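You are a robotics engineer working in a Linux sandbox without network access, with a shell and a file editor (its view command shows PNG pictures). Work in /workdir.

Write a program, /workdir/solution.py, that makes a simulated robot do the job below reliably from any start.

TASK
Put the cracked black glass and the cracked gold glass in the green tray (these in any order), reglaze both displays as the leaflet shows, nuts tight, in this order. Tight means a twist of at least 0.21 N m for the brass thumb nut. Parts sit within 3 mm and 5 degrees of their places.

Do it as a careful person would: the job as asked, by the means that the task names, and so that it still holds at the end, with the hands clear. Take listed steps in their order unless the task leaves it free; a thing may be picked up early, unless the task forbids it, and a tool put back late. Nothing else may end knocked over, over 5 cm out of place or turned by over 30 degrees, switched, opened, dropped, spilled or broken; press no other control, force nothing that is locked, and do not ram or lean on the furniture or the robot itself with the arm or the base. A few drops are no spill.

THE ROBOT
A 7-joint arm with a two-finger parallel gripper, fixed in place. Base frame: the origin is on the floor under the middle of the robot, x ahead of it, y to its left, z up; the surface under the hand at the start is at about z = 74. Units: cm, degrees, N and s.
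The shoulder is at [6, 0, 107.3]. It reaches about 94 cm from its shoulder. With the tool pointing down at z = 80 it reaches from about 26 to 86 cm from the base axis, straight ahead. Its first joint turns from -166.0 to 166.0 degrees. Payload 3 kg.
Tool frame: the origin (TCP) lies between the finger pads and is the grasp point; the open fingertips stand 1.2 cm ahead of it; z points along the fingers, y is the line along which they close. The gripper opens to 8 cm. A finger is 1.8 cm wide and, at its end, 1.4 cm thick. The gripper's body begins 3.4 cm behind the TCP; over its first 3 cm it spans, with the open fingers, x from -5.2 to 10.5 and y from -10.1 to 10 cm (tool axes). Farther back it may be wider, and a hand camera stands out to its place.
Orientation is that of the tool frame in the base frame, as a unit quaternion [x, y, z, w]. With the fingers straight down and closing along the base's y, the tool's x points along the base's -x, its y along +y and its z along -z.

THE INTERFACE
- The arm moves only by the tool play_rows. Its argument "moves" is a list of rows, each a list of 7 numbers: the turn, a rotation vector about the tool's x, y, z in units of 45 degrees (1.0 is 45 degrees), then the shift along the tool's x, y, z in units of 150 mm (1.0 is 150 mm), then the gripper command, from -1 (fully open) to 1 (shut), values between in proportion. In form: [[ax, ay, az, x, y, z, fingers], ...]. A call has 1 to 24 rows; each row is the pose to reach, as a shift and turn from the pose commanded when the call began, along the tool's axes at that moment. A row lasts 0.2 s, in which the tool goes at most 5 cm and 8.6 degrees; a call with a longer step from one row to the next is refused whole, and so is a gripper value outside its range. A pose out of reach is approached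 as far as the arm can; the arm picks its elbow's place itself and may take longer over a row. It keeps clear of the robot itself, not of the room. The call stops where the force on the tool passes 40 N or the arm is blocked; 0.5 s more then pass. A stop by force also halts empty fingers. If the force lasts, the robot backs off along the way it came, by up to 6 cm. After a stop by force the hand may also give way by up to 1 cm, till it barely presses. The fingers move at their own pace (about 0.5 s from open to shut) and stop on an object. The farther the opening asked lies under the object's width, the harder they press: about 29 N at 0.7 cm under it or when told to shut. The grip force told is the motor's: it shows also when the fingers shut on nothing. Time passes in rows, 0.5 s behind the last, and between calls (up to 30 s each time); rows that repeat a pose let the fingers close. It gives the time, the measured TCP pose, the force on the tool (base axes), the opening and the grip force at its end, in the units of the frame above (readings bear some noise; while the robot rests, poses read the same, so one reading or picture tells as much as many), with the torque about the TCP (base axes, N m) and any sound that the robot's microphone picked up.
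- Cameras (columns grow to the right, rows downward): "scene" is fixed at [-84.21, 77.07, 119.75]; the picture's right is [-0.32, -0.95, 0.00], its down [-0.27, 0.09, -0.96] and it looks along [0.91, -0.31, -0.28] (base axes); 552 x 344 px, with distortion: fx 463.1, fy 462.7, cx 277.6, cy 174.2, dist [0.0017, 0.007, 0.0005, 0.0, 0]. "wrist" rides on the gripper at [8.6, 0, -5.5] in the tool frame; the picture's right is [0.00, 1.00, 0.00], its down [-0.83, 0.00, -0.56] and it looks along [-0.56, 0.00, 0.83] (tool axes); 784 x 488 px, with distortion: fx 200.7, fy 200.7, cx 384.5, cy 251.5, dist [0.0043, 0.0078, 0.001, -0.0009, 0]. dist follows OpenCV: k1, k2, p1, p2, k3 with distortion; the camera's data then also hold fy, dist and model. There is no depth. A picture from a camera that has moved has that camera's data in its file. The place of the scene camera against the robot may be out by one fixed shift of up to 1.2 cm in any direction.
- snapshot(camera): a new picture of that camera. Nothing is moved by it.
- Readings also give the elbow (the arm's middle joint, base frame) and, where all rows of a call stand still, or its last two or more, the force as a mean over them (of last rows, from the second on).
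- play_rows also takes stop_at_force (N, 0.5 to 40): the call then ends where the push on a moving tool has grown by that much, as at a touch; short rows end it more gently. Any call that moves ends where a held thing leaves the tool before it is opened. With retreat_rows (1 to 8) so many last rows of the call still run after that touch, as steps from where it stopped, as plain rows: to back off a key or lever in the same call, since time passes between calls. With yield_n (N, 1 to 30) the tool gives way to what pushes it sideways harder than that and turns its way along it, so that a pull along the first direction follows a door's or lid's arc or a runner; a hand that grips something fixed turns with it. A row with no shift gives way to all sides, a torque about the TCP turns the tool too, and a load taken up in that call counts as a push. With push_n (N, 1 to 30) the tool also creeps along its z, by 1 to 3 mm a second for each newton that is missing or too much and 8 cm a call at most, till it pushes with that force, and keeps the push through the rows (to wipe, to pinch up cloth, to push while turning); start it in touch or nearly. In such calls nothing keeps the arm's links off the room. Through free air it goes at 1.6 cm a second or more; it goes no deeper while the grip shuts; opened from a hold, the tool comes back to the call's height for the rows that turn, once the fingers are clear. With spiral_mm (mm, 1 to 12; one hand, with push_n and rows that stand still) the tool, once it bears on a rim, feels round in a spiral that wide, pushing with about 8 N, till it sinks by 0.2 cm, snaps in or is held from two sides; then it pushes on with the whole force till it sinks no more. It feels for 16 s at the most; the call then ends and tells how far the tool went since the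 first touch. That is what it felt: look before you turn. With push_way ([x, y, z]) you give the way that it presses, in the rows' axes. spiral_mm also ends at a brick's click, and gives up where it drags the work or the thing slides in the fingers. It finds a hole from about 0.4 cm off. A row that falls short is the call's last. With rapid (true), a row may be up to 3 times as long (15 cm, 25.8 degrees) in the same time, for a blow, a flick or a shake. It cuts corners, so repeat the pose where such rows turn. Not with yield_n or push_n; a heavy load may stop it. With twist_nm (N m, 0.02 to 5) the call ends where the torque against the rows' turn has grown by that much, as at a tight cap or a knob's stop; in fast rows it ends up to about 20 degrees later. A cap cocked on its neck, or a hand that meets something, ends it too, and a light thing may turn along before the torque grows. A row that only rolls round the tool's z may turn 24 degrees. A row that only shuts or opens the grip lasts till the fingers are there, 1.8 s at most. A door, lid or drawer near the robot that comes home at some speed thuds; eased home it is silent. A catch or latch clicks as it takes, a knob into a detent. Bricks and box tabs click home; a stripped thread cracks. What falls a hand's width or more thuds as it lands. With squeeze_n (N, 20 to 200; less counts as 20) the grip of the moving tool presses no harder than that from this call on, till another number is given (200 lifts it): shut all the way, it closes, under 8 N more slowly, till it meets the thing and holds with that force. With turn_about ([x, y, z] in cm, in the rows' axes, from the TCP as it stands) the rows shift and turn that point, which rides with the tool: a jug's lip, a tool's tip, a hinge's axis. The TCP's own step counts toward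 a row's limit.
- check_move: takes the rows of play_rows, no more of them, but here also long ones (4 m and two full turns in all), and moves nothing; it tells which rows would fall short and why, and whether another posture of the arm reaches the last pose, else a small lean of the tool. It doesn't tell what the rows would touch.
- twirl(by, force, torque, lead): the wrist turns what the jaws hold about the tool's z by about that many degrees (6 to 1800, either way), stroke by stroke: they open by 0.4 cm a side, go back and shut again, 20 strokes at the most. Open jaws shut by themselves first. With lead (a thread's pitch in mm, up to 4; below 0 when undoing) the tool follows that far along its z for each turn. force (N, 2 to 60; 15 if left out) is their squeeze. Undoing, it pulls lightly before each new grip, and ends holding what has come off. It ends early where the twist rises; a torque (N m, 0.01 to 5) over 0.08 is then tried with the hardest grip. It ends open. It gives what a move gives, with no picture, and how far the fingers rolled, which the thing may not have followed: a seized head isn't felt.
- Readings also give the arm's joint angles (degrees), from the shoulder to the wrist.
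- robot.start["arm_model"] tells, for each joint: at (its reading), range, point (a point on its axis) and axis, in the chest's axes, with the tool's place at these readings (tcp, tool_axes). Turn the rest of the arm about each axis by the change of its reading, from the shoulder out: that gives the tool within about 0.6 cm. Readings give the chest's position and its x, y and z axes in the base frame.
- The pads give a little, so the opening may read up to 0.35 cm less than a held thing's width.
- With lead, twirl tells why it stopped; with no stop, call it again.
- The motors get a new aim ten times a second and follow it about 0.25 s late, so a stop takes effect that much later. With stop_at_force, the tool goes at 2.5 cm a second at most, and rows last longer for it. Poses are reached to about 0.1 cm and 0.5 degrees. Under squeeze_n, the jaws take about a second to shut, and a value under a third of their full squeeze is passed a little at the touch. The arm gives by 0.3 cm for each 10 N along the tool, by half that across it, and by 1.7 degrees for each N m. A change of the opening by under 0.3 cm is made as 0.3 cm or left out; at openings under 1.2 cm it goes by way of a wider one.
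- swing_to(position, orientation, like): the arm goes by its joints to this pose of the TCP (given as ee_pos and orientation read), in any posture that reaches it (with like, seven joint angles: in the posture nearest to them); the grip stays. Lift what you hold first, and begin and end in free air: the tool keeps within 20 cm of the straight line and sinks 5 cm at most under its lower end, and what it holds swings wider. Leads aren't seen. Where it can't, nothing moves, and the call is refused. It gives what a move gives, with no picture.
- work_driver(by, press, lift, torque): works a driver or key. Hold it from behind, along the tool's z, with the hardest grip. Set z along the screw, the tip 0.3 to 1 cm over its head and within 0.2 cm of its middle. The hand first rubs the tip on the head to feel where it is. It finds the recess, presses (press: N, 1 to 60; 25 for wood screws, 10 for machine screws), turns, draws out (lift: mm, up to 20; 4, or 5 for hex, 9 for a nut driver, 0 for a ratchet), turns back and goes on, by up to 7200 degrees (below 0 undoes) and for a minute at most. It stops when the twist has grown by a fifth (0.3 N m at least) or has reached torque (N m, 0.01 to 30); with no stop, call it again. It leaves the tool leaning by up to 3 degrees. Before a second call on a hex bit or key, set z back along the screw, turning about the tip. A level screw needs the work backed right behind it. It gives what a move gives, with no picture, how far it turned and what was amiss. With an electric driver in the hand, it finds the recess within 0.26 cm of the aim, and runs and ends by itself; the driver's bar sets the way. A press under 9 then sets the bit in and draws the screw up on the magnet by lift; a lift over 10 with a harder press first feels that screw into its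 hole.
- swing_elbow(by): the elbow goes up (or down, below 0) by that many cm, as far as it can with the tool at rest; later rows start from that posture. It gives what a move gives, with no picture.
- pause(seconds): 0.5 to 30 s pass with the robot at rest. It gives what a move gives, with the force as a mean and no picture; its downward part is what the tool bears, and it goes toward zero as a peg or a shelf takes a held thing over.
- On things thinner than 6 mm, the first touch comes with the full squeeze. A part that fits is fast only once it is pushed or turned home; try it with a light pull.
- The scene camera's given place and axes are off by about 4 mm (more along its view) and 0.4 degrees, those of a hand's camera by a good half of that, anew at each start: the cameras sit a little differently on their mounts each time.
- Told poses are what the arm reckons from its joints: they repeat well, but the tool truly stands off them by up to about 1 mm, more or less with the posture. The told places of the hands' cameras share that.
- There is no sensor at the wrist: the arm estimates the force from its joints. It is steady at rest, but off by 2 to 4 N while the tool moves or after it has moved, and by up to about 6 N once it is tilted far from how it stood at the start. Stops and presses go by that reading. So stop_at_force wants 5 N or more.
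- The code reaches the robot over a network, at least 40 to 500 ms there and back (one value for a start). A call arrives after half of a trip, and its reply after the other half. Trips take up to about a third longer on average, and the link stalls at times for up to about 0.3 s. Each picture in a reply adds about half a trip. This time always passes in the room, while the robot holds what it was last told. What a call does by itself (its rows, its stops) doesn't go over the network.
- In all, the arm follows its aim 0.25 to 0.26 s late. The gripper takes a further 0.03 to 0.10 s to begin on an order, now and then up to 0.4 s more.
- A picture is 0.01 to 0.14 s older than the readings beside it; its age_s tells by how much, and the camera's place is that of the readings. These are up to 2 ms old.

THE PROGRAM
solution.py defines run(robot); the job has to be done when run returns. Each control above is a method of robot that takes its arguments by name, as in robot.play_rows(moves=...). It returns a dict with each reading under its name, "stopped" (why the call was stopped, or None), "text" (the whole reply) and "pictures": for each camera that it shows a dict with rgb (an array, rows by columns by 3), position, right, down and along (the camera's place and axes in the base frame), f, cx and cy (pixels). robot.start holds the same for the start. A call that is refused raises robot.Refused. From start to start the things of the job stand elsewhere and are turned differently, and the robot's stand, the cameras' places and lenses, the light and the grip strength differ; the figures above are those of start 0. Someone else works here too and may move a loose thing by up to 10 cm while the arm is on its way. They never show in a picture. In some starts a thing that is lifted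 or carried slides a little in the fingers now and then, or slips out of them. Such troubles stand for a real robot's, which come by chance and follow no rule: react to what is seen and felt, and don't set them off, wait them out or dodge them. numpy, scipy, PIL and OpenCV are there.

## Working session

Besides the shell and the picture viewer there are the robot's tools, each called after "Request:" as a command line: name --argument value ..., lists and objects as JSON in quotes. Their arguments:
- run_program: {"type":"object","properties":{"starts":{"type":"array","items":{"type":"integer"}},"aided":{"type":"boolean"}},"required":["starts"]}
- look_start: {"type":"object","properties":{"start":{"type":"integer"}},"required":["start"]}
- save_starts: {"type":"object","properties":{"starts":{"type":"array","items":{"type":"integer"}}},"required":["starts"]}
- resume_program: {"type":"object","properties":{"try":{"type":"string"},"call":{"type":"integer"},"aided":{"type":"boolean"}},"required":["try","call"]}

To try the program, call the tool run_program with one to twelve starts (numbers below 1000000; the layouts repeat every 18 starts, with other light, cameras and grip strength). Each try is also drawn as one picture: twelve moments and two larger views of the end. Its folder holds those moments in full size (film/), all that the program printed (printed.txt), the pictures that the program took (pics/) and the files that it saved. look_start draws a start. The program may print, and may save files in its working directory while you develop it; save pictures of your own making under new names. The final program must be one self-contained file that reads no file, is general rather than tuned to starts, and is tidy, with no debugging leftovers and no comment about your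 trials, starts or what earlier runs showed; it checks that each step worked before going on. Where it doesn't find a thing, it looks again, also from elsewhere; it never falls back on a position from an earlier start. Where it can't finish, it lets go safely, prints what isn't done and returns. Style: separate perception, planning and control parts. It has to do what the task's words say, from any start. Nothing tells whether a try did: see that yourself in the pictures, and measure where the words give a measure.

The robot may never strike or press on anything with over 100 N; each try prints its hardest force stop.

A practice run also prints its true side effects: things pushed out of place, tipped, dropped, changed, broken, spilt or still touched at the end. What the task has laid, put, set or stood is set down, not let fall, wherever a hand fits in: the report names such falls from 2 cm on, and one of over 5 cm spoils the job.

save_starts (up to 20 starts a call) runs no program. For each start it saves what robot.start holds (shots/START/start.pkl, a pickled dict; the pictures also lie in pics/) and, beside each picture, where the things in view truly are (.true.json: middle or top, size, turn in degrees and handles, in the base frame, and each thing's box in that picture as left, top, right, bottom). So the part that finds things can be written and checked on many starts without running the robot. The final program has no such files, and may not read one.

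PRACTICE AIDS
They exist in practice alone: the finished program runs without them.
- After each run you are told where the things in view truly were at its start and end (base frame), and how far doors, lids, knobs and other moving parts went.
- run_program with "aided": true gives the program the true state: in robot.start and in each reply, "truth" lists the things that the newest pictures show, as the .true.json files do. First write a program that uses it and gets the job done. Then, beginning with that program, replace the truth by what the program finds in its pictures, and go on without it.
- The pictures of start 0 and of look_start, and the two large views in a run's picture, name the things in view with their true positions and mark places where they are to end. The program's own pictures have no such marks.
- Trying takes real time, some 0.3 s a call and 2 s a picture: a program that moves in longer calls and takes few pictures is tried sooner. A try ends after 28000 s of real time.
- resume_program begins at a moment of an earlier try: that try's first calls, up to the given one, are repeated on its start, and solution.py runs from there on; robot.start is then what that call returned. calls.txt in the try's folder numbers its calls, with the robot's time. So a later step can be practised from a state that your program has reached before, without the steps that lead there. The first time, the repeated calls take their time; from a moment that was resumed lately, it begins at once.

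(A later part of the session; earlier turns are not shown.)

```bash
cd /workdir && cat src/c_perception.py
```

```text
# ============================================================================
# Perception
# ============================================================================

class Calibration:
    """Corrections to what a camera tells: its mount (6), focal length, centre (2) and k1."""
    SPREAD = np.array([.3, .3, .3, .3, .3, .3, .7, .7, .7, .002])

    def __init__(self):
        self.values = np.zeros(len(self.SPREAD))


def camera_pose(shot):
    axes = np.column_stack([shot["right"], shot["down"], shot["along"]])
    return motion(np.r_[shot["position"], Rotation.from_matrix(axes).as_rotvec(degrees=True)])


class Picture:
    """A picture with the camera that took it and the pixels that can be trusted."""

    def __init__(self, shot, calibration, told=None):
        self.rgb = np.asarray(shot["rgb"], np.float32)
        self.calibration = calibration
        self.lens = [shot["f"], shot.get("fy", shot["f"]), shot["cx"], shot["cy"]]
        self.distortion = list(shot.get("dist", [0.0] * 5))
        self.told = camera_pose(shot) if told is None else told
        self.clear = np.zeros(self.rgb.shape[:2], np.uint8)
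        self.clear[4:-4, 4:-4] = 1

    @property
    def camera(self):
        return self.told @ motion(self.calibration.values[:6])

    def project(self, points):
        """Pixels of points; those out of the field of view land far off the picture."""
        camera = self.camera
        local = (points - camera[:3, 3]) @ camera[:3, :3]
        depth = np.maximum(local[..., 2], 1e-3)
        x, y = np.clip(local[..., 0] / depth, -3, 3), np.clip(local[..., 1] / depth, -3, 3)
        df, dx, dy, dk = self.calibration.values[6:]
        fx, fy, cx, cy = self.lens
        k1, k2, p1, p2, k3 = self.distortion
        r2 = x * x + y * y
        radial = 1 + r2 * (k1 + dk + r2 * (k2 + r2 * k3))
        u = (fx + df) * (x * radial + 2 * p1 * x * y + p2 * (r2 + 2 * x * x)) + cx + dx - 0.5
        v = (fy + df) * (y * radial + p1 * (r2 + 2 * y * y) + 2 * p2 * x * y) + cy + dy - 0.5
        return np.stack([u, v], axis=-1)

    def sample(self, pixels, image=None, mode=cv2.INTER_LINEAR):
        grid = pixels.astype(np.float32)
        return cv2.remap(self.rgb if image is None else image, grid[..., 0], grid[..., 1], mode)

    def sees(self, pixels):
        return self.sample(np.atleast_3d(pixels.T).T.reshape(-1, 1, 2), self.clear,
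                           cv2.INTER_NEAREST).reshape(pixels.shape[:-1]) > 0

    @cached_property
    def hues(self):
        """Redness, yellowness and lightness of each pixel."""
        red, green, blue = cv2.split(cv2.GaussianBlur(self.rgb, (0, 0), 0.8))
        total = red + green + blue + 30
        return np.dstack([(red - green) / total, (green - blue) / total,
                          total / np.float32(np.percentile(total[:300:4, ::4], 65))])

    def painted(self, pixels, paints):
        """Which pixels show their paint."""
        hues, ranges = self.sample(pixels, self.hues), PAINTS[paints]
        return ((hues > ranges[..., 0]) & (hues < ranges[..., 1])).all(-1)

    def cover(self, corners, margin=4):
        """Distrust the pixels behind a convex body."""
        pixels = np.clip(self.project(corners), -3000, 3000)
        hull = cv2.convexHull(pixels.astype(np.int32))
        cv2.fillConvexPoly(self.clear, hull, 0)
        cv2.polylines(self.clear, [hull], True, 0, 2 * margin)

    def cover_gripper(self, tool, opening):
        """Distrust the pixels behind the fingers and the hand."""
        for side in (-1, 1):
            tip = box((-.9, .9), (opening / 2, opening / 2 + 1.5), (-.6, 1.2))
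            shank = np.vstack([box((-.9, .9), (opening / 2 + 1, opening / 2 + 1.6), (-.5,)),
                               box((-1.1, 1.1), (opening / 2 + .6, opening / 2 + 2.9), (-3.4,))])
            for body in (tip, shank):
                self.cover(transform(tool, body * [1, side, 1]), 6)
        self.cover(transform(tool, box((-5, 2.6), (-10, 10), (-3.4, -5))), 6)


@dataclass
class Sighting:
    pose: np.ndarray
    support: float                # how well the pictures confirm the edges in view, from 0 to 1
    visible: float                # share of the edge points that are in view
    likeness: float               # share of the spots in view that have their paint

    @property
    def merit(self):
        return self.support * (0.5 + 0.5 * self.likeness) * min(1.0, self.visible / 0.5)


def find_edges(picture, edges, frame, reach):
    """Search along each edge's normal, `reach` pixels either way, for a step of its tone.

    Returns the edge points in view (in the part's frame), the pixels found for them, the
    normals in the picture, which of the points were found and which lie on lengthwise edges.
    """
    points, normals = edges[:, :3].copy(), np.c_[edges[:, 3:5], np.zeros(len(edges))]
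    eye = np.linalg.solve(frame, picture.camera[:, 3])[:3]
    points[:, 2] -= edges[:, 5] * (((eye - points) * normals).sum(1) > 0)
    pixels = picture.project(transform(frame, points))
    in_view = picture.sees(pixels)
    points, normals, pixels = points[in_view], normals[in_view], pixels[in_view]
    if not len(points):
        return points, pixels, pixels, np.zeros(0, bool), np.zeros(0, bool)
    along = picture.project(transform(frame, points + 0.02 * np.cross([0, 0, 1], normals))) - pixels
    along /= np.linalg.norm(along, axis=1, keepdims=True) + 1e-12
    outward = np.c_[-along[:, 1], along[:, 0]]
    offsets = np.arange(-reach - 2.5, reach + 2.6, 0.25)
    grid = pixels[:, None] + offsets[None, :, None] * outward[:, None]
    colours = sum(picture.sample(grid + k * along[:, None], mode=cv2.INTER_CUBIC) for k in (-1, 0, 1))
    profile = np.einsum("nsc,nc->ns", colours / 3, TONES[edges[in_view, 6].astype(int)])
    slope = -4 * gaussian_filter1d(profile, 2.5, axis=1, order=1)
    peaks = (slope >= np.roll(slope, 1, 1)) & (slope > np.roll(slope, -1, 1)) & (abs(offsets) <= reach)
    merit = np.where(peaks, slope * np.exp(-0.8 * (offsets / reach) ** 2), 0)
    best, rows = merit.argmax(1).clip(1, len(offsets) - 2), np.arange(len(points))
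    before, top, after = (slope[rows, best + k] for k in (-1, 0, 1))
    fraction = np.clip((after - before) / (2 * (2 * top - before - after) + 1e-9), -1, 1)
    found = pixels + (offsets[best] + 0.25 * fraction)[:, None] * outward
    return points, found, outward, peaks[rows, best] & (top > 2.0), abs(normals[:, 0]) > 0.7


def misfit(picture, frame, matches):
    """How many pixels the found edges lie off those of a part at this pose."""
    points, found, outward, valid, _ = matches
    return ((picture.project(transform(frame, points[valid])) - found[valid]) * outward[valid]).sum(1)


def judge(kind, frame, pictures):
    """How well a part at this pose explains the pictures; its sides and ends count alike."""
    agreed, sides, paints = [], [], []
    for picture in pictures:
        matches = find_edges(picture, kind.edges, frame, 1.5)
        close = matches[3].copy()
        close[matches[3]] = abs(misfit(picture, frame, matches)) < 0.9
        agreed.append(close)
        sides.append(matches[4])
        pixels = picture.project(transform(frame, kind.spots[:, :3]))[None]
        paints.append(picture.painted(pixels, kind.spots[:, 3].astype(int))[picture.sees(pixels)])
    visible = max(map(len, agreed)) / len(kind.edges)
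    agreed, sides, paints = map(np.concatenate, (agreed, sides, paints))
    shares = [agreed[group].sum() / max(group.sum(), 3) for group in (sides, ~sides)]
    return Sighting(frame, float(np.sqrt(np.prod(shares))), visible, paints.mean() if len(paints) else 0.0)


def fit(kind, guess, pictures, spread, reaches=(6, 4, 2.5, 1.5), pivot=None):
    """Refine a pose on the edges.

    `spread` tells how far it may be off along and about the axes of `pivot`, or else its own.
    """
    pivot = guess if pivot is None else pivot
    spread, step, lever = np.asarray(spread, float), np.zeros(6), np.linalg.solve(pivot, guess)
    for reach in reaches:
        matches = [find_edges(p, kind.edges, pivot @ motion(step) @ lever, reach) for p in pictures]
        scale = max(0.3, reach / 4)

        def errors(trial):
            frame = pivot @ motion(trial) @ lever
            return np.concatenate([misfit(p, frame, m) for p, m in zip(pictures, matches)])

        error = errors(step)
        slopes = np.column_stack([errors(step + 1e-3 * axis) - error for axis in np.eye(6)]) / 1e-3
        for _ in range(5):
            weighted = slopes.T / (scale ** 2 + error ** 2) / 4
            change = np.linalg.solve(weighted @ slopes + np.diag(spread ** -2),
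                                     weighted @ error + step / spread ** 2)
            step, error = step - change, error - slopes @ change
    return judge(kind, pivot @ motion(step) @ lever, pictures)


def track(kind, guess, pictures, contact):
    """Fit a part that the fingers hold at the level pose `contact`; it may have slid or swung there."""
    best, bonus = fit(kind, guess, pictures, kind.grip.play, pivot=contact), 0.06
    for slide, swing in product((0, -0.5, 0.5, -1.0), (0, 5, -5, 12, -12, 22, -22)):
        if best.support > 0.8:
            break
        start = contact @ motion([0, 0, slide, 0, swing, 0]) @ np.linalg.solve(contact, guess)
        other = fit(kind, start, pictures, kind.grip.play, (10, 6, 4, 2.5, 1.5), contact)
        if other.merit > best.merit + bonus:
            best, bonus = other, 0.0
    return best


def detect(kind, pictures, area, extent, heights, spread):
    """All likely places of a part in an area, at some heights over it; the best first."""
    sightings = [fit(kind, place, pictures, spread)
                 for height in heights
                 for score, place in search(kind, pictures, area @ pose(z=height), extent, count=kind.count + 3)
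                 if score > 0.12]
    sightings += [fit(kind, s.pose @ pose(yaw=180), pictures, spread)
                  for s in sightings if kind.symmetry == 360 and s.merit > 0.25]
    distinct = []
    for sighting in sorted(sightings, key=lambda s: -s.merit):
        if all(apart(sighting.pose, other.pose) > 0.8 * min(kind.size[:2]) for other in distinct):
            distinct.append(sighting)
    return distinct


def calibrate(calibration, pictures, guess):
    """Fit the wrist camera's corrections and the mould's pose to pictures from all round."""
    def apply(numbers):
        calibration.values = numbers[4:] * Calibration.SPREAD
        return guess @ pose(*numbers[:4])

    numbers = np.r_[np.zeros(4), calibration.values / Calibration.SPREAD]
    for reach in (9, 6, 4, 2.5, 1.5):
        mould = apply(numbers)
        matches = [find_edges(p, MOULD.edges, mould, reach) for p in pictures]

        def errors(trial):
            frame = apply(trial)
            return np.concatenate([misfit(p, frame, m) for p, m in zip(pictures, matches)] + [trial[4:]])

        numbers = least_squares(errors, numbers, loss="soft_l1", f_scale=reach / 6, max_nfev=12).x
    return judge(MOULD, apply(numbers), pictures)


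def search(kind, pictures, area, extent, turns=None, count=4, scale=4.0):
    """The best matches of a part that lies in the xy plane of the pose `area`.

    The pictures are redrawn as seen from above at `scale` pixels a cm, and the part's
    edges and spots are slid and turned over them, `extent` cm either way from the area's origin.
    Returns pairs of a score (at most 1) and a pose, the best first.
    """
    edges = kind.edges
    radius = max(np.hypot(*points[:, :2].T).max() for points in (edges, kind.spots))
    border = int(radius * scale) + 2
    half = (np.array(extent) * scale).astype(int)
    xs, ys = (np.arange(-h - border, h + border + 1) / scale for h in half)
    layers = edges[:, [2, 5, 6]]
    slopes = {(z, wall, tone): [slope_map(pictures, area @ pose(z=level), xs, ys, TONES[int(tone)])
                                for level in ((z, z - wall) if wall > 0.5 else (z,))]
              for z, wall, tone in np.unique(layers, axis=0)}
    paints = {(z, paint): paint_map(pictures, area @ pose(z=z), xs, ys, int(paint))
              for z, paint in np.unique(kind.spots[:, 2:], axis=0)}
    if turns is None:
        turns = np.arange(0, kind.symmetry, min(6.0, 100 / (radius * scale)))
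    columns, rows = 2 * half + 1
    best, best_turn = np.full((rows, columns), -1, np.float32), np.zeros((rows, columns))
    for turn in turns:
        turned = pose(yaw=turn)[:2, :2].T
        edge_cells, spot_cells = (np.rint(points[:, :2] @ turned * scale).astype(int) + border
                                  for points in (edges, kind.spots))
        score, across = np.zeros_like(best), {}
        for (i, j), (nx, ny), layer in zip(edge_cells, (edges[:, 3:5] @ turned).round(2), layers):
            key = (nx, ny, *layer)
            if key not in across:
                across[key] = np.max([cv2.addWeighted(x, -nx, y, -ny, 0) for x, y in slopes[key[2:]]], axis=0)
            score += across[key][j:j + rows, i:i + columns]
        likeness = sum(paints[tuple(layer)][j:j + rows, i:i + columns]
                       for (i, j), layer in zip(spot_cells, kind.spots[:, 2:])) / len(kind.spots)
        score *= (0.2 + 0.8 * likeness ** 2) / len(edges)
        best_turn[score > best] = turn
        np.maximum(best, score, out=best)
    matches = []
    for _ in range(count):
        j, i = np.unravel_index(best.argmax(), best.shape)
        place = pose(xs[i + border], ys[j + border], 0, best_turn[j, i])
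        matches.append((float(best[j, i]), area @ place))
        cv2.circle(best, (int(i), int(j)), int(0.7 * min(kind.size[:2]) * scale), -1, -1)
    return matches


def blend(pictures, plane, xs, ys, draw):
    """Merge what `draw` makes of each picture on a plane; the nearest view weighs most."""
    x, y = np.meshgrid(xs, ys)
    points = transform(plane, np.stack([x, y, np.zeros_like(x)], axis=-1))
    total, weight = 0.0, 1e-12
    for picture in pictures:
        pixels = picture.project(points)
        seen = cv2.erode(picture.sample(pixels, picture.clear, cv2.INTER_NEAREST), np.ones((3, 3)))
        nearness = seen * np.linalg.norm(points - picture.camera[:3, 3], axis=-1) ** -3
        total, weight = total + nearness * draw(picture, pixels), weight + nearness
    return (total / weight).astype(np.float32)


def slope_map(pictures, plane, xs, ys, tone):
    """The direction in which a tone rises, at each spot of a plane; shorter where it is faint."""
    def draw(picture, pixels):
        drawn = picture.sample(pixels, cv2.GaussianBlur(picture.rgb @ tone, (0, 0), 0.6))
        drawn = cv2.GaussianBlur(drawn, (0, 0), 0.7)
        slope = np.array([cv2.Sobel(drawn, -1, 1, 0), cv2.Sobel(drawn, -1, 0, 1)]) / 8
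        return slope / (np.hypot(*slope) + 4)

    return blend(pictures, plane, xs, ys, draw)


def paint_map(pictures, plane, xs, ys, paint):
    return blend(pictures, plane, xs, ys, lambda picture, pixels: picture.painted(pixels, paint))
```

```bash
cd /workdir && cat src/d_planning.py
```

```text
# ============================================================================
# Planning
# ============================================================================

POINTING_DOWN = motion([0, 0, 0, 0, 180, 0])
FINGERTIPS = 1.2                  # ahead of the TCP
WRIST_TURN = (-108.0, 195.0)      # the tool's heading, counted from the arm's own direction
WRIST_BEHIND, WRIST_ASIDE, WRIST_REACH = 20.7, 8.8, 70.5
HAND = np.vstack([grid((-3.3, 3.3), (-10.1, 10.1), -3.4, 1.5), grid((-5.2, 10.5), (-3, 3), -3.4, 1.5)])
LEANS = (0, 6, 12, 18, 24, 30, -6, -12)
RELEASE_GAP = 0.3                 # between each finger and a part that is let go
HIGHEST_RELEASE = 1.3             # over a seat, where the fingers cannot go lower


def tool_pose(x, y, z, heading, pitch=0.0, roll=0.0):
    """The tool pointing down, with its camera looking towards `heading`."""
    return pose(x, y, z, heading) @ motion([0, 0, 0, roll, pitch, 0]) @ POINTING_DOWN


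def heading_of(tool):
    return yaw_of(tool @ POINTING_DOWN)


def at_height(frame, z):
    return raised(frame, z - frame[2, 3])


class Kinematics:
    """What the arm can reach, and the way between two poses that its wrist allows."""

    def __init__(self, start):
        self.shoulder = np.add(start["chest position"], start["arm_model"]["point"][0])

    def bearing(self, tool):
        wrist = tool[:3, 3] - WRIST_BEHIND * tool[:3, 2] - self.shoulder
        return np.degrees(np.arctan2(wrist[1], wrist[0]))

    def wrist_turn(self, tool, near=np.mean(WRIST_TURN)):
        return near + wrap(heading_of(tool) - self.bearing(tool) - near)

    def reaches(self, tool):
        to_flange = tool[:3, 3] - WRIST_BEHIND * tool[:3, 2] - self.shoulder
        axial = to_flange @ tool[:3, 2]
        radial = np.sqrt(to_flange @ to_flange - axial ** 2) - WRIST_ASIDE
        return (np.hypot(axial, radial) < WRIST_REACH and radial > 15
                and WRIST_TURN[0] < self.wrist_turn(tool) < WRIST_TURN[1])

    def path(self, start, wrist_turn, targets, stride):
        """Poses along straight lines through the targets, at most `stride` cm apart."""
        def numbers(tool, turn):
            lean = tool[:3, :3] @ tool_pose(0, 0, 0, heading_of(tool))[:3, :3].T
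            return np.r_[tool[:3, 3], Rotation.from_matrix(lean).as_rotvec(degrees=True),
                         self.bearing(tool) + turn]

        waypoints = [numbers(start, self.wrist_turn(start, wrist_turn))]
        for target in targets:
            turn = self.wrist_turn(target, wrist_turn)
            if abs(turn - wrist_turn) > 20:
                turn = self.wrist_turn(target)
            wrist_turn, change = turn, numbers(target, turn) - waypoints[-1]
            count = max(1, int(np.ceil(max(np.linalg.norm(change[:3]) / stride,
                                           np.hypot(np.linalg.norm(change[3:6]), change[6]) / 7.5))))
            strides = np.r_[0.35, 0.7, np.ones(count - 1), 0.7, 0.35] if count > 2 else np.ones(count)
            waypoints += list(waypoints[-1] + np.outer(np.cumsum(strides) / strides.sum(), change))
        return [motion(w[:6]) @ tool_pose(0, 0, 0, w[6]) for w in waypoints[1:]]


class Relief:
    """The top faces of all that the hand must not touch, over a level floor."""

    def __init__(self, bodies, floor):
        frames = np.array([place @ middle for place, faces in bodies for middle, _ in faces])
        frames[:, :3, 2] = (0, 0, 1)
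        self.inverses = np.linalg.inv(frames)
        self.halves = np.array([halves for _, faces in bodies for _, halves in faces])
        self.floor = floor

    def room(self, points, margin):
        """How far points can sink before they meet a face that is widened by a margin."""
        local = self.inverses[:, :3, :3] @ points.T + self.inverses[:, :3, 3:]
        over = (abs(local[:, :2]) < self.halves[..., None] + margin).all(1)
        return np.min(local[:, 2][over], initial=points[:, 2].min() - self.floor)


def finger_points(narrowest, widest):
    """Points on the undersides of the fingers as they move between two openings."""
    back = widest / 2 + 1.4
    finger = np.vstack([grid((-0.9, 0.9), (narrowest / 2, back), FINGERTIPS, 0.45),
                        grid((-1.1, 1.1), (back, back + 1.5), -0.8, 0.6)])
    return np.vstack([finger, finger * [1, -1, 1]])


def shortfall(relief, tool, span, gap, clearance):
    """How far the tool has to stay over a pose for open fingers to keep clear, and what that costs."""
    hand = relief.room(transform(tool, HAND), 0.8) - 0.5
    fingers = [relief.room(transform(tool, finger_points(span + 2 * margin, span + 2 * gap)), margin)
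               for margin in (0.08, 0.4)]
    needed, wanted = (max(0.0, clearance - min(room, hand)) for room in fingers)
    return needed, 10 * needed + 8 * min(wanted - needed, 1.0)


def release_height(relief, tool, span):
    """How far over a pose the tool lets go, and what that costs."""
    height, cost = shortfall(relief, tool, span, RELEASE_GAP, 0.1)
    return height, cost if height < HIGHEST_RELEASE else np.inf


@dataclass(eq=False)
class Part:
    kind: Kind
    pose: np.ndarray
    placed: bool = False


@dataclass
class Seat:
    """Where a part is to end, and how it gets there."""
    place: np.ndarray             # in the frame of the host, if there is one
    guided: float                 # the height over the seat from which guides surround it
    slack: tuple = (0.25, 0.16, 1.5)      # how far it may end off: sideways, in height, in tilt
    host: Part = None             # a loose thing that bears the seat
    studded: bool = False         # whether the way down over studs may have to be felt for

    @property
    def pose(self):
        return self.host.pose @ self.place if self.host else self.place

    def poses(self, kind):
        return [self.pose @ pose(yaw=turn) for turn in np.arange(0, 360, kind.symmetry)]

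    def holds(self, kind, frame, lift=0.0):
        sideways, height, tilt = self.slack
        turn = wrap(yaw_of(frame) - yaw_of(self.pose), kind.symmetry)
        return (apart(frame, self.pose) < sideways and (kind is NUT or abs(turn) < 10 * sideways)
                and frame[2, 3] - self.pose[2, 3] - lift < height and tilt_of(frame) < tilt)


@dataclass
class Grasp:
    tool: np.ndarray              # in the part's frame
    opening: float                # of the fingers on their way down


def plan_grasp(kind, part, goals, relief, centre, kinematics):
    """The best way to hold a part both where it lies and at one of the goals, or None.

    The fingers go as deep as there is room for, so that a part may slide in them and still be held.
    The hand stays as far as it can on the side of `centre`, where the bench is known to be free.
    """
    grip, thickness, best, least = kind.grip, kind.size[2], None, np.inf
    for lean, offset, heading in product(LEANS, grip.offsets, grip.headings):
        grasp = pose(yaw=heading) @ tool_pose(offset, 0, grip.tips, 0, lean) @ pose(z=-FINGERTIPS)
        tool = part @ grasp
        overhang = np.linalg.norm(transform(tool, HAND) - centre, axis=1).max()
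        cost = ((1.5 if lean < 0 else 1.0) * abs(lean) + abs(offset) - 0.4 * offset
                + abs(kinematics.wrist_turn(tool) - 20) / 60 + 0.5 * max(overhang - 30, 0))
        if cost >= least or not (kinematics.reaches(tool) and kinematics.reaches(raised(tool, 6))):
            continue
        options = [(*shortfall(relief, tool, grip.span, gap, min(0.15, thickness - 0.25)), gap)
                   for gap in (0.7, 0.45, 0.25)]
        rise, crowding, gap = min(options, key=lambda option: option[1] - 5 * option[2])
        if grip.tips + rise - 0.9 * abs(np.sin(np.radians(lean))) > max(0.7 * thickness - 0.05, 0):
            continue
        cost += crowding + 5 * (0.7 - gap)
        grasp = np.linalg.solve(part, raised(tool, rise))
        for goal in goals:
            total = cost + placing_cost(kind, goal @ grasp, relief, kinematics) if cost < least else np.inf
            if total < least:
                best, least = Grasp(grasp, grip.span + 2 * gap), total
    return best


def placing_cost(kind, tool, relief, kinematics):
    if not (kinematics.reaches(tool) and kinematics.reaches(raised(tool, 5))):
        return np.inf
    return release_height(relief, tool, kind.grip.span)[1] + abs(kinematics.wrist_turn(tool) - 20) / 60


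def choose_goal(kind, goals, hold, relief, kinematics):
    """Of equally good poses for a part in the hand, the one that the arm suits best, or None."""
    costs = [placing_cost(kind, goal @ np.linalg.inv(hold), relief, kinematics) for goal in goals]
    return goals[np.argmin(costs)] if np.isfinite(min(costs)) else None


def nudge(attempt, caught):
    """How far to aim off a seat, in its axes, after a part was caught at these poses against it."""
    pattern = [(0, 0), (0, 0), (0, 0), (1, 0), (-1, 0), (0, 1), (0, -1), (1, 1), (-1, -1)]
    downhill = sum(p[:2, 2] / np.linalg.norm(p[:2, 2]) for p in caught if tilt_of(p) > 1.2)
    return 0.06 * (np.clip(downhill, -2, 2) + np.array(pattern[attempt % len(pattern)]))


def pocket(near_bar, far_bar, x, z):
    """The middle of the pocket between two guide bars that face each other."""
    near, far = transform(near_bar, (x, 0.2, 0)), transform(far_bar, (-x, 0.2, 0))
    along = far - near
    return pose(*(near + far)[:2] / 2, z, np.degrees(np.arctan2(-along[0], along[1])))
```

```bash
cd /workdir && cat src/e_control.py
```

```text
# ============================================================================
# Control
# ============================================================================

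class Unfinished(Exception):
    """A step of the job cannot be done."""


class Arm:
    """Moves the tool to poses in the base frame and takes pictures with its camera.

    Each move returns why the robot stopped early, or None.
    """
    WIDEST = 8.0

    def __init__(self, robot):
        self.robot = robot
        self.reading = robot.start
        self.kinematics = Kinematics(robot.start)
        self.calibration = Calibration()
        self.mount = np.linalg.solve(self.tool, camera_pose(robot.start["pictures"]["wrist"]))
        self.asked_opening = self.WIDEST

    @property
    def tool(self):
        turn = Rotation.from_quat(self.reading["orientation"]).as_rotvec(degrees=True)
        return motion(np.r_[self.reading["ee_pos"], turn])

    @property
    def opening(self):
        return self.reading["grip_width"]

    def play(self, poses, **options):
        fingers = 1 - 2 * self.asked_opening / self.WIDEST
        origin = self.tool
        for first in range(0, len(poses), 24):
            batch = poses[first:first + 24]
            steps = [step_between(origin, p) for p in batch]
            rows = [[*map(float, s[3:] / 45), *map(float, s[:3] / 15), float(fingers)] for s in steps]
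            self.reading = self.robot.play_rows(moves=rows, **options)
            if self.reading["stopped"]:
                return self.reading["stopped"]
            origin = batch[-1]
        return None

    def route(self, *targets, stride=4.5):
        return self.kinematics.path(self.tool, -self.reading["joint angles"][6], targets, stride)

    def move(self, *targets, stride=4.5):
        poses = self.route(*targets, stride=stride)
        return self.play(poses + poses[-1:] * 2)

    def travel(self, target, ceiling, stride=4.5):
        """Go up to the height `ceiling`, across, and gently down to a pose."""
        start = self.tool
        over = at_height(target, max(ceiling, target[2, 3]))
        if apart(start, target) < 1.5 and np.linalg.norm(step_between(start, target)[3:]) < 8:
            return self.move(at_height(target, max(start[2, 3], target[2, 3])), target, stride=1.5)
        stopped = self.move(at_height(start, max(ceiling, start[2, 3])), over, stride=stride)
        return stopped or (self.move(target, stride=1.5) if over[2, 3] > target[2, 3] else None)

    def settle(self, target):
        """Take out what is left of the way to a pose, in hops too long for the motors to ignore."""
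        for _ in range(3):
            error = step_between(self.tool, target)
            if np.linalg.norm(error[:3]) < 0.025 and np.linalg.norm(error[3:]) < 0.15:
                break
            stopped = self.move(raised(target, 0.3), raised(target, 0.3), target, stride=1.0)
            if stopped:
                return stopped
        return None

    def lower(self, target, force=7.0):
        """Go slowly to a pose just below; a touch ends the move."""
        start = self.tool
        step = step_between(start, target)
        count = max(1, int(np.linalg.norm(step[:3]) / 0.24))
        poses = [start @ motion(step * k / count) for k in range(1, count + 1)]
        return self.play(poses + [target] * 2, stop_at_force=force)

    def feel_way_down(self):
        """Press lightly and circle, till what is held finds its studs and sinks."""
        return self.play([self.tool] * 3, push_n=6, spiral_mm=3,
                         push_way=[float(-z) for z in self.tool[2, :3]])

    def lift(self, height):
        return self.move(raised(self.tool, height), stride=1.0)

    def set_opening(self, opening):
        self.asked_opening = float(np.clip(opening, 0, self.WIDEST))
        return self.play([self.tool] * 3)

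    def twirl(self, angle, torque, pitch):
        self.reading = self.robot.twirl(by=float(angle), force=20, torque=torque, lead=10 * pitch)
        self.asked_opening = self.opening
        return self.reading["stopped"]

    def look(self):
        shot = self.robot.snapshot(camera="wrist")["pictures"]["wrist"]
        picture = Picture(shot, self.calibration, self.tool @ self.mount)
        picture.cover_gripper(self.tool, self.opening)
        return picture


# How far a pose may be off, in the part's axes: lying where it was supplied, lying anyhow.
SUPPLIED = (0.5, 0.5, 0.04, 0.1, 0.1, 3.0)
ANYHOW = (0.5, 0.5, 0.3, 3.0, 3.0, 3.0)
CONVINCING = 0.5                  # the least merit of a sighting that is believed


class Bench:
    """What is known of the things on the bench; carries the camera round to find out."""
    # Tool poses in the mould's frame, as the arguments of tool_pose.
    CALIBRATION_VIEWS = [(0, 3, 14, 90), (-10, 4, 12, 90), (-3, 0, 11, 180), (-6, 0, 15, 180, 22),
                         (10, 4, 12, 90), (3, 0, 11, 5), (0, 7, 14, 90, 25),
                         (-5, 3, 13, 90, 0, 22), (5, 3, 13, 90, 0, -22)]
    SURVEYS = [[(28, -8, 24, 90), (0, -8, 24, 90), (-30, -8, 24, 90)],
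               [(-36, 0, 20, 110), (-20, -14, 20, 70), (-12, 5, 20, 90),
                (12, 5, 20, 90), (16, -14, 20, 110), (28, 0, 20, 70)]]
    LOOSE_KINDS = (TRAY, NEW_GLASS, PAD, GOLD_GLASS, BAR, NUT, PLATE, BLACK_GLASS)

    def __init__(self, arm):
        self.arm = arm
        self.mould = None
        self.leaflets = []
        self.supports = []        # the pose and the faces of each that a part was taken from
        self.parts = []

    @property
    def surface(self):
        return self.mould @ pose(z=-BASE_HEIGHT)

    def relief(self, without=None, floor=0.0):
        bodies = ([(self.mould, MOULD.faces)] + [(leaflet, LEAFLET.faces) for leaflet in self.leaflets]
                  + [(part.pose, part.kind.faces) for part in self.parts if part is not without] + self.supports)
        return Relief(bodies, self.surface[2, 3] + floor)

    def clear_height(self, target, load=None):
        """The least height at which the tool, and a part that it holds, pass safely to over a pose."""
        arm = self.arm
        openings = sorted([arm.opening, arm.asked_opening])
        riders = [finger_points(*openings), HAND + [0, 0, 0.5]]
        if load:
            width, length, _ = load.kind.size
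            underside = grid((-width / 2, width / 2), (-length / 2, length / 2), -0.6, 1.5)
            riders.append(transform(np.linalg.solve(arm.tool, load.pose), underside))
        relief, riders = self.relief(load, TALLEST_PART), np.vstack(riders)
        route = [arm.tool, *arm.route(at_height(target, arm.tool[2, 3]), stride=1.5)]
        room = min(relief.room(transform(tool, riders), 1.0) for tool in route)
        return arm.tool[2, 3] - room + (0.6 if load else 1.5)

    def view(self, tool):
        """A picture from a pose, or as near to it as the arm reaches."""
        inwards = (self.arm.kinematics.shoulder - tool[:3, 3]) * [1, 1, 0]
        for share in np.arange(0, 0.4, 0.03):
            nearer = pose(*share * inwards) @ tool
            if self.arm.kinematics.reaches(nearer):
                self.arm.travel(nearer, self.mould[2, 3] + 10)
                break
        return self.arm.look()

    def find_mould(self):
        """Find the mould and calibrate the wrist camera on it."""
        for picture in self.distant_pictures():
            score, guess = search(MOULD, [picture], pose(30, 0, BENCH_HEIGHT + BASE_HEIGHT),
                                  (55, 80), count=1, scale=2.0)[0]
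            if score < 0.3:
                continue
            self.mould = guess
            self.arm.move(at_height(self.arm.tool, max(self.arm.tool[2, 3], guess[2, 3] + 24)))
            sightings = detect(MOULD, [self.view(guess @ tool_pose(0, 3, 22, 90))], guess, (10, 10),
                               (0, -3, 3), (1, 1, 1, 0.01, 0.01, 3))
            if not sightings or sightings[0].merit < 0.4:
                continue
            self.mould = levelled(sightings[0].pose)
            pictures = [self.view(self.mould @ tool_pose(*view)) for view in self.CALIBRATION_VIEWS]
            sighting = calibrate(self.arm.calibration, pictures, self.mould)
            if sighting.support > 0.6:
                self.mould = sighting.pose
                return
        raise Unfinished("the bonding mould was not found")

    def distant_pictures(self):
        yield self.arm.look()
        yield Picture(self.arm.robot.start["pictures"]["scene"], Calibration())
        for bearing in (30, -30, 80, -80):
            self.arm.travel(pose(yaw=bearing) @ tool_pose(42, 0, BENCH_HEIGHT + 34, 0), BENCH_HEIGHT + 34)
            yield self.arm.look()

    def take_stock(self):
        pictures = [self.view(self.mould @ tool_pose(*view)) for view in self.SURVEYS[0]]
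        matches = search(LEAFLET, pictures, self.surface @ pose(-15, 25), (70, 12),
                         turns=np.arange(-21, 22, 1.5), count=6, scale=2.0)
        for score, leaflet in matches:
            if score > 0.25 and all(apart(leaflet, other) > 36 for other in self.leaflets):
                self.leaflets.append(leaflet)
        for kind in self.LOOSE_KINDS:
            for sighting in self.recognise(kind, pictures, self.surface, (54, 33))[:kind.count]:
                self.parts.append(Part(kind, sighting.pose))

    def recognise(self, kind, pictures, area, extent, without=None, anyhow=False):
        """Sightings of a kind that no known part accounts for."""
        def accounts_for(part, sighting):
            return (part is not without and apart(sighting.pose, part.pose) < 0.6 * min(kind.size[:2])
                    and fit(part.kind, part.pose, pictures, SUPPLIED).merit > sighting.merit - 0.1)

        heights = {kind.height, 0.0, 0.5, 2.7, 3.5} if anyhow else {kind.height}
        sightings = detect(kind, pictures, area, extent, heights, ANYHOW if anyhow else SUPPLIED)
        return [s for s in sightings if s.merit > CONVINCING and not any(accounts_for(p, s) for p in self.parts)]

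    def look_for(self, kind, near=None, without=None):
        """The pose of a part of a kind; looks round the pose `near` first, then all over the bench."""
        searches = [([self.mould @ tool_pose(*view) for view in views], self.surface, (54, 33))
                    for views in self.SURVEYS]
        if near is not None:
            x, y, _ = np.linalg.solve(self.mould, near)[:3, 3]
            views = [self.mould @ tool_pose(np.clip(x, -45, 28) + side, np.clip(y - 2, -22, 10), 15, 90)
                     for side in (-4, 4)]
            searches.insert(0, (views, self.surface @ pose(x, y), (15, 15)))
        for views, area, extent in searches:
            pictures = [self.view(tool) for tool in views]
            sightings = [s for anyhow in (False, True)
                         for s in self.recognise(kind, pictures, area, extent, without, anyhow)]
            if sightings:
                best = max(sightings, key=lambda s: s.merit - 0.02 * min(apart(s.pose, area), 10))
                return next(s.pose for s in sightings
                            if apart(s.pose, best.pose) < 1 and s.merit > best.merit - 0.08)
        raise Unfinished(f"the {kind.name} was not found")

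    def add(self, kind, near=None):
        self.parts.append(Part(kind, self.look_for(kind, near)))
        return self.parts[-1]

    def find(self, kind, near):
        """The waiting part of a kind that lies nearest to a pose."""
        waiting = [p for p in self.parts if p.kind is kind and not p.placed]
        return min(waiting, key=lambda p: apart(p.pose, near)) if waiting else self.add(kind)

    def find_again(self, part):
        part.pose = self.look_for(part.kind, part.pose, part)

    def refresh(self, part, pictures):
        """Correct the pose of a part that is in view; returns by how much, or None if it is not there."""
        guess, spread = part.pose, ANYHOW
        if self.lies_as_supplied(part):
            guess, spread = at_height(levelled(guess), self.surface[2, 3] + part.kind.height), SUPPLIED
        sighting = fit(part.kind, guess, pictures, spread, (10, 6, 4, 2.5, 1.5))
        if sighting.merit < 0.8 * CONVINCING:
            return None
        change, part.pose = step_between(part.pose, sighting.pose), sighting.pose
        return np.linalg.norm(change[:3])

    def lies_as_supplied(self, part):
        return (abs(part.pose[2, 3] - self.surface[2, 3] - part.kind.height) < 0.22
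                and tilt_of(part.pose) < 1 and apart(part.pose, self.mould) > 10)


class Handler:
    """Picks parts up and sets them down, looking before and after each move that counts."""

    def __init__(self, arm, bench):
        self.arm, self.bench = arm, bench
        self.hold = None          # the pose of the part in the hand, in the tool's frame
        self.taken = None         # that part, and its pose and the tool's as it was taken

    def transfer(self, part, seat, fasten=None):
        """Bring a part to its seat; `fasten` is done there before it is let go."""
        for _ in range(8):
            if self.pick(part, seat) and self.place(part, seat):
                if fasten:
                    fasten()
                self.let_go(part)
                part.placed = self.check(part, seat)
            if not part.placed:
                self.put_back()
                self.bench.find_again(part)
                part.placed = seat.holds(part.kind, part.pose)
            if part.placed:
                return part
        raise Unfinished(f"the {part.kind.name} would not go into its place")

    def pick(self, part, seat):
        arm, bench, kind = self.arm, self.bench, part.kind
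        grasp, picture = self.approach(part, seat)
        if grasp is None:
            return False
        tool = part.pose @ grasp.tool
        over = raised(tool, 0.5 + kind.size[2] - min(kind.grip.tips, 0))
        arm.move(over, stride=1.0)
        arm.settle(over)
        arm.lower(tool, force=10)
        change = bench.refresh(part, [picture, arm.look()])
        if change is None or change > 0.25 or arm.tool[2, 3] > tool[2, 3] + 0.25:
            arm.lift(4)
            return False
        arm.set_opening(kind.grip.span - 0.8)
        if abs(arm.opening - kind.grip.span) > 0.45:
            self.let_go(part)
            return False
        if bench.lies_as_supplied(part):
            bench.supports.append((part.pose, kind.support))
        self.hold, self.taken = np.linalg.solve(arm.tool, part.pose), (part, part.pose, arm.tool)
        self.hold[1, 3] = 0.0
        arm.lift(1)
        return self.holds(part)

    def approach(self, part, seat):
        """Bring the open fingers over a part; returns the grasp and the picture that confirms it."""
        arm, bench, kind = self.arm, self.bench, part.kind
        for _ in range(4):
            grasp = self.plan(part, seat)
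            arm.asked_opening = grasp.opening
            above = raised(part.pose @ grasp.tool, 3.5 - min(kind.grip.tips, 0))
            arm.travel(above, bench.clear_height(above))
            picture = arm.look()
            change = bench.refresh(part, [picture])
            if change is None:
                break
            if change < 0.3:
                return grasp, picture
        return None, None

    def plan(self, part, seat):
        grasp = plan_grasp(part.kind, part.pose, seat.poses(part.kind), self.bench.relief(part),
                           self.bench.mould[:3, 3], self.arm.kinematics)
        if grasp is None:
            raise Unfinished(f"the {part.kind.name} lies where the hand cannot take it")
        return grasp

    def holds(self, part):
        """Whether the part is still between the fingers; if not, it is taken to lie under them."""
        if self.hold is not None:
            part.pose = self.arm.tool @ self.hold
        if self.arm.opening < part.kind.grip.span - 0.5:
            self.hold = None
        return self.hold is not None

    def measure_hold(self, part):
        """See how the part sits in the fingers now; returns whether it still does."""
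        if not self.holds(part):
            return False
        tool = self.arm.tool
        contact = pose(*transform(tool, (0, 0, 0.4)), heading_of(tool))
        sighting = track(part.kind, part.pose, [self.arm.look()], contact)
        if sighting.merit > 0.6 * CONVINCING:
            self.hold, part.pose = np.linalg.solve(tool, sighting.pose), sighting.pose
        return True

    def tool_for(self, goal, height=0.0):
        return raised(goal, height) @ np.linalg.inv(self.hold)

    def carry(self, part, seat):
        """Bring the part in the hand over its seat; returns the pose it is to take there, or None."""
        arm, bench, kind = self.arm, self.bench, part.kind
        for _ in range(4):
            goal = choose_goal(kind, seat.poses(kind), self.hold, bench.relief(part), arm.kinematics)
            if goal is None:
                return None
            above = self.tool_for(goal, seat.guided + 1.5)
            ceiling = max(bench.clear_height(above, part), above[2, 3])
            arm.travel(at_height(above, ceiling), ceiling, stride=3.0)
            if not self.measure_hold(part):
                return None
            change = bench.refresh(seat.host, [arm.look()]) if seat.host else 0.0
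            if change is None:
                bench.find_again(seat.host)
            elif change < 0.5:
                return min(seat.poses(kind), key=lambda p: np.linalg.norm(step_between(p, goal)))
        return None

    def place(self, part, seat):
        """Bring the part in the hand into its seat, or just over it; returns whether it is there."""
        arm = self.arm
        goal = self.carry(part, seat)
        if goal is None:
            return False
        caught = []
        for attempt in range(9):
            aim = goal @ pose(*nudge(attempt, caught))
            if not self.hover(part, aim, max(seat.guided, self.drop(part, aim)) + 0.3):
                return False
            drop = self.drop(part, aim)
            if drop > HIGHEST_RELEASE:
                return False
            arm.lower(self.tool_for(aim, drop))
            if seat.studded and self.holds(part) and part.pose[2, 3] > aim[2, 3] + drop + 0.2:
                arm.feel_way_down()
            if not self.measure_hold(part):
                return False
            if seat.holds(part.kind, part.pose, drop + 0.06):
                return True
            caught.append(np.linalg.solve(goal, part.pose))
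            arm.lift(max(goal[2, 3] + seat.guided + 0.6 - part.pose[2, 3], 0.6))
        return False

    def drop(self, part, goal):
        """How far over its goal the part is when the fingers can go no lower."""
        return release_height(self.bench.relief(part), self.tool_for(goal), part.kind.grip.span)[0]

    def hover(self, part, goal, height):
        """Hold the part exactly over a pose, by what the camera sees of it."""
        self.arm.move(self.tool_for(goal, height), stride=1.0)
        for _ in range(3):
            if not self.measure_hold(part):
                return False
            target = self.tool_for(goal, height)
            correction = np.linalg.norm(step_between(self.arm.tool, target)[:3])
            self.arm.settle(target)
            if correction < 0.2:
                break
        return self.holds(part)

    def let_go(self, part):
        self.arm.set_opening(max(self.arm.opening, part.kind.grip.span + 2 * RELEASE_GAP))
        self.hold = None
        self.arm.lift(4)

    def put_back(self):
        """Set what is in the hand down where it was taken from."""
        if self.hold is None or not self.holds(self.taken[0]):
            return
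        part, origin, tool = self.taken
        shift = origin[:3, 3] - (tool @ self.hold)[:3, 3]
        tool = pose(*shift[:2]) @ tool
        self.arm.travel(raised(tool, 2.5), self.bench.clear_height(tool, part), stride=3.0)
        self.arm.lower(tool)
        self.holds(part)
        self.let_go(part)

    def check(self, part, seat):
        """Whether a part that was let go lies in its seat."""
        pictures = [self.arm.look()]
        for _ in range(2):
            sighting = fit(part.kind, at_height(part.pose, seat.pose[2, 3]), pictures, ANYHOW)
            if sighting.merit > 0.8 * CONVINCING and seat.holds(part.kind, sighting.pose):
                part.pose = sighting.pose
                return True
            self.arm.move(raised(self.arm.tool @ motion([1.5, 2.0, 0, 0, 0, 0]), 3))
            pictures.append(self.arm.look())
        return False
```

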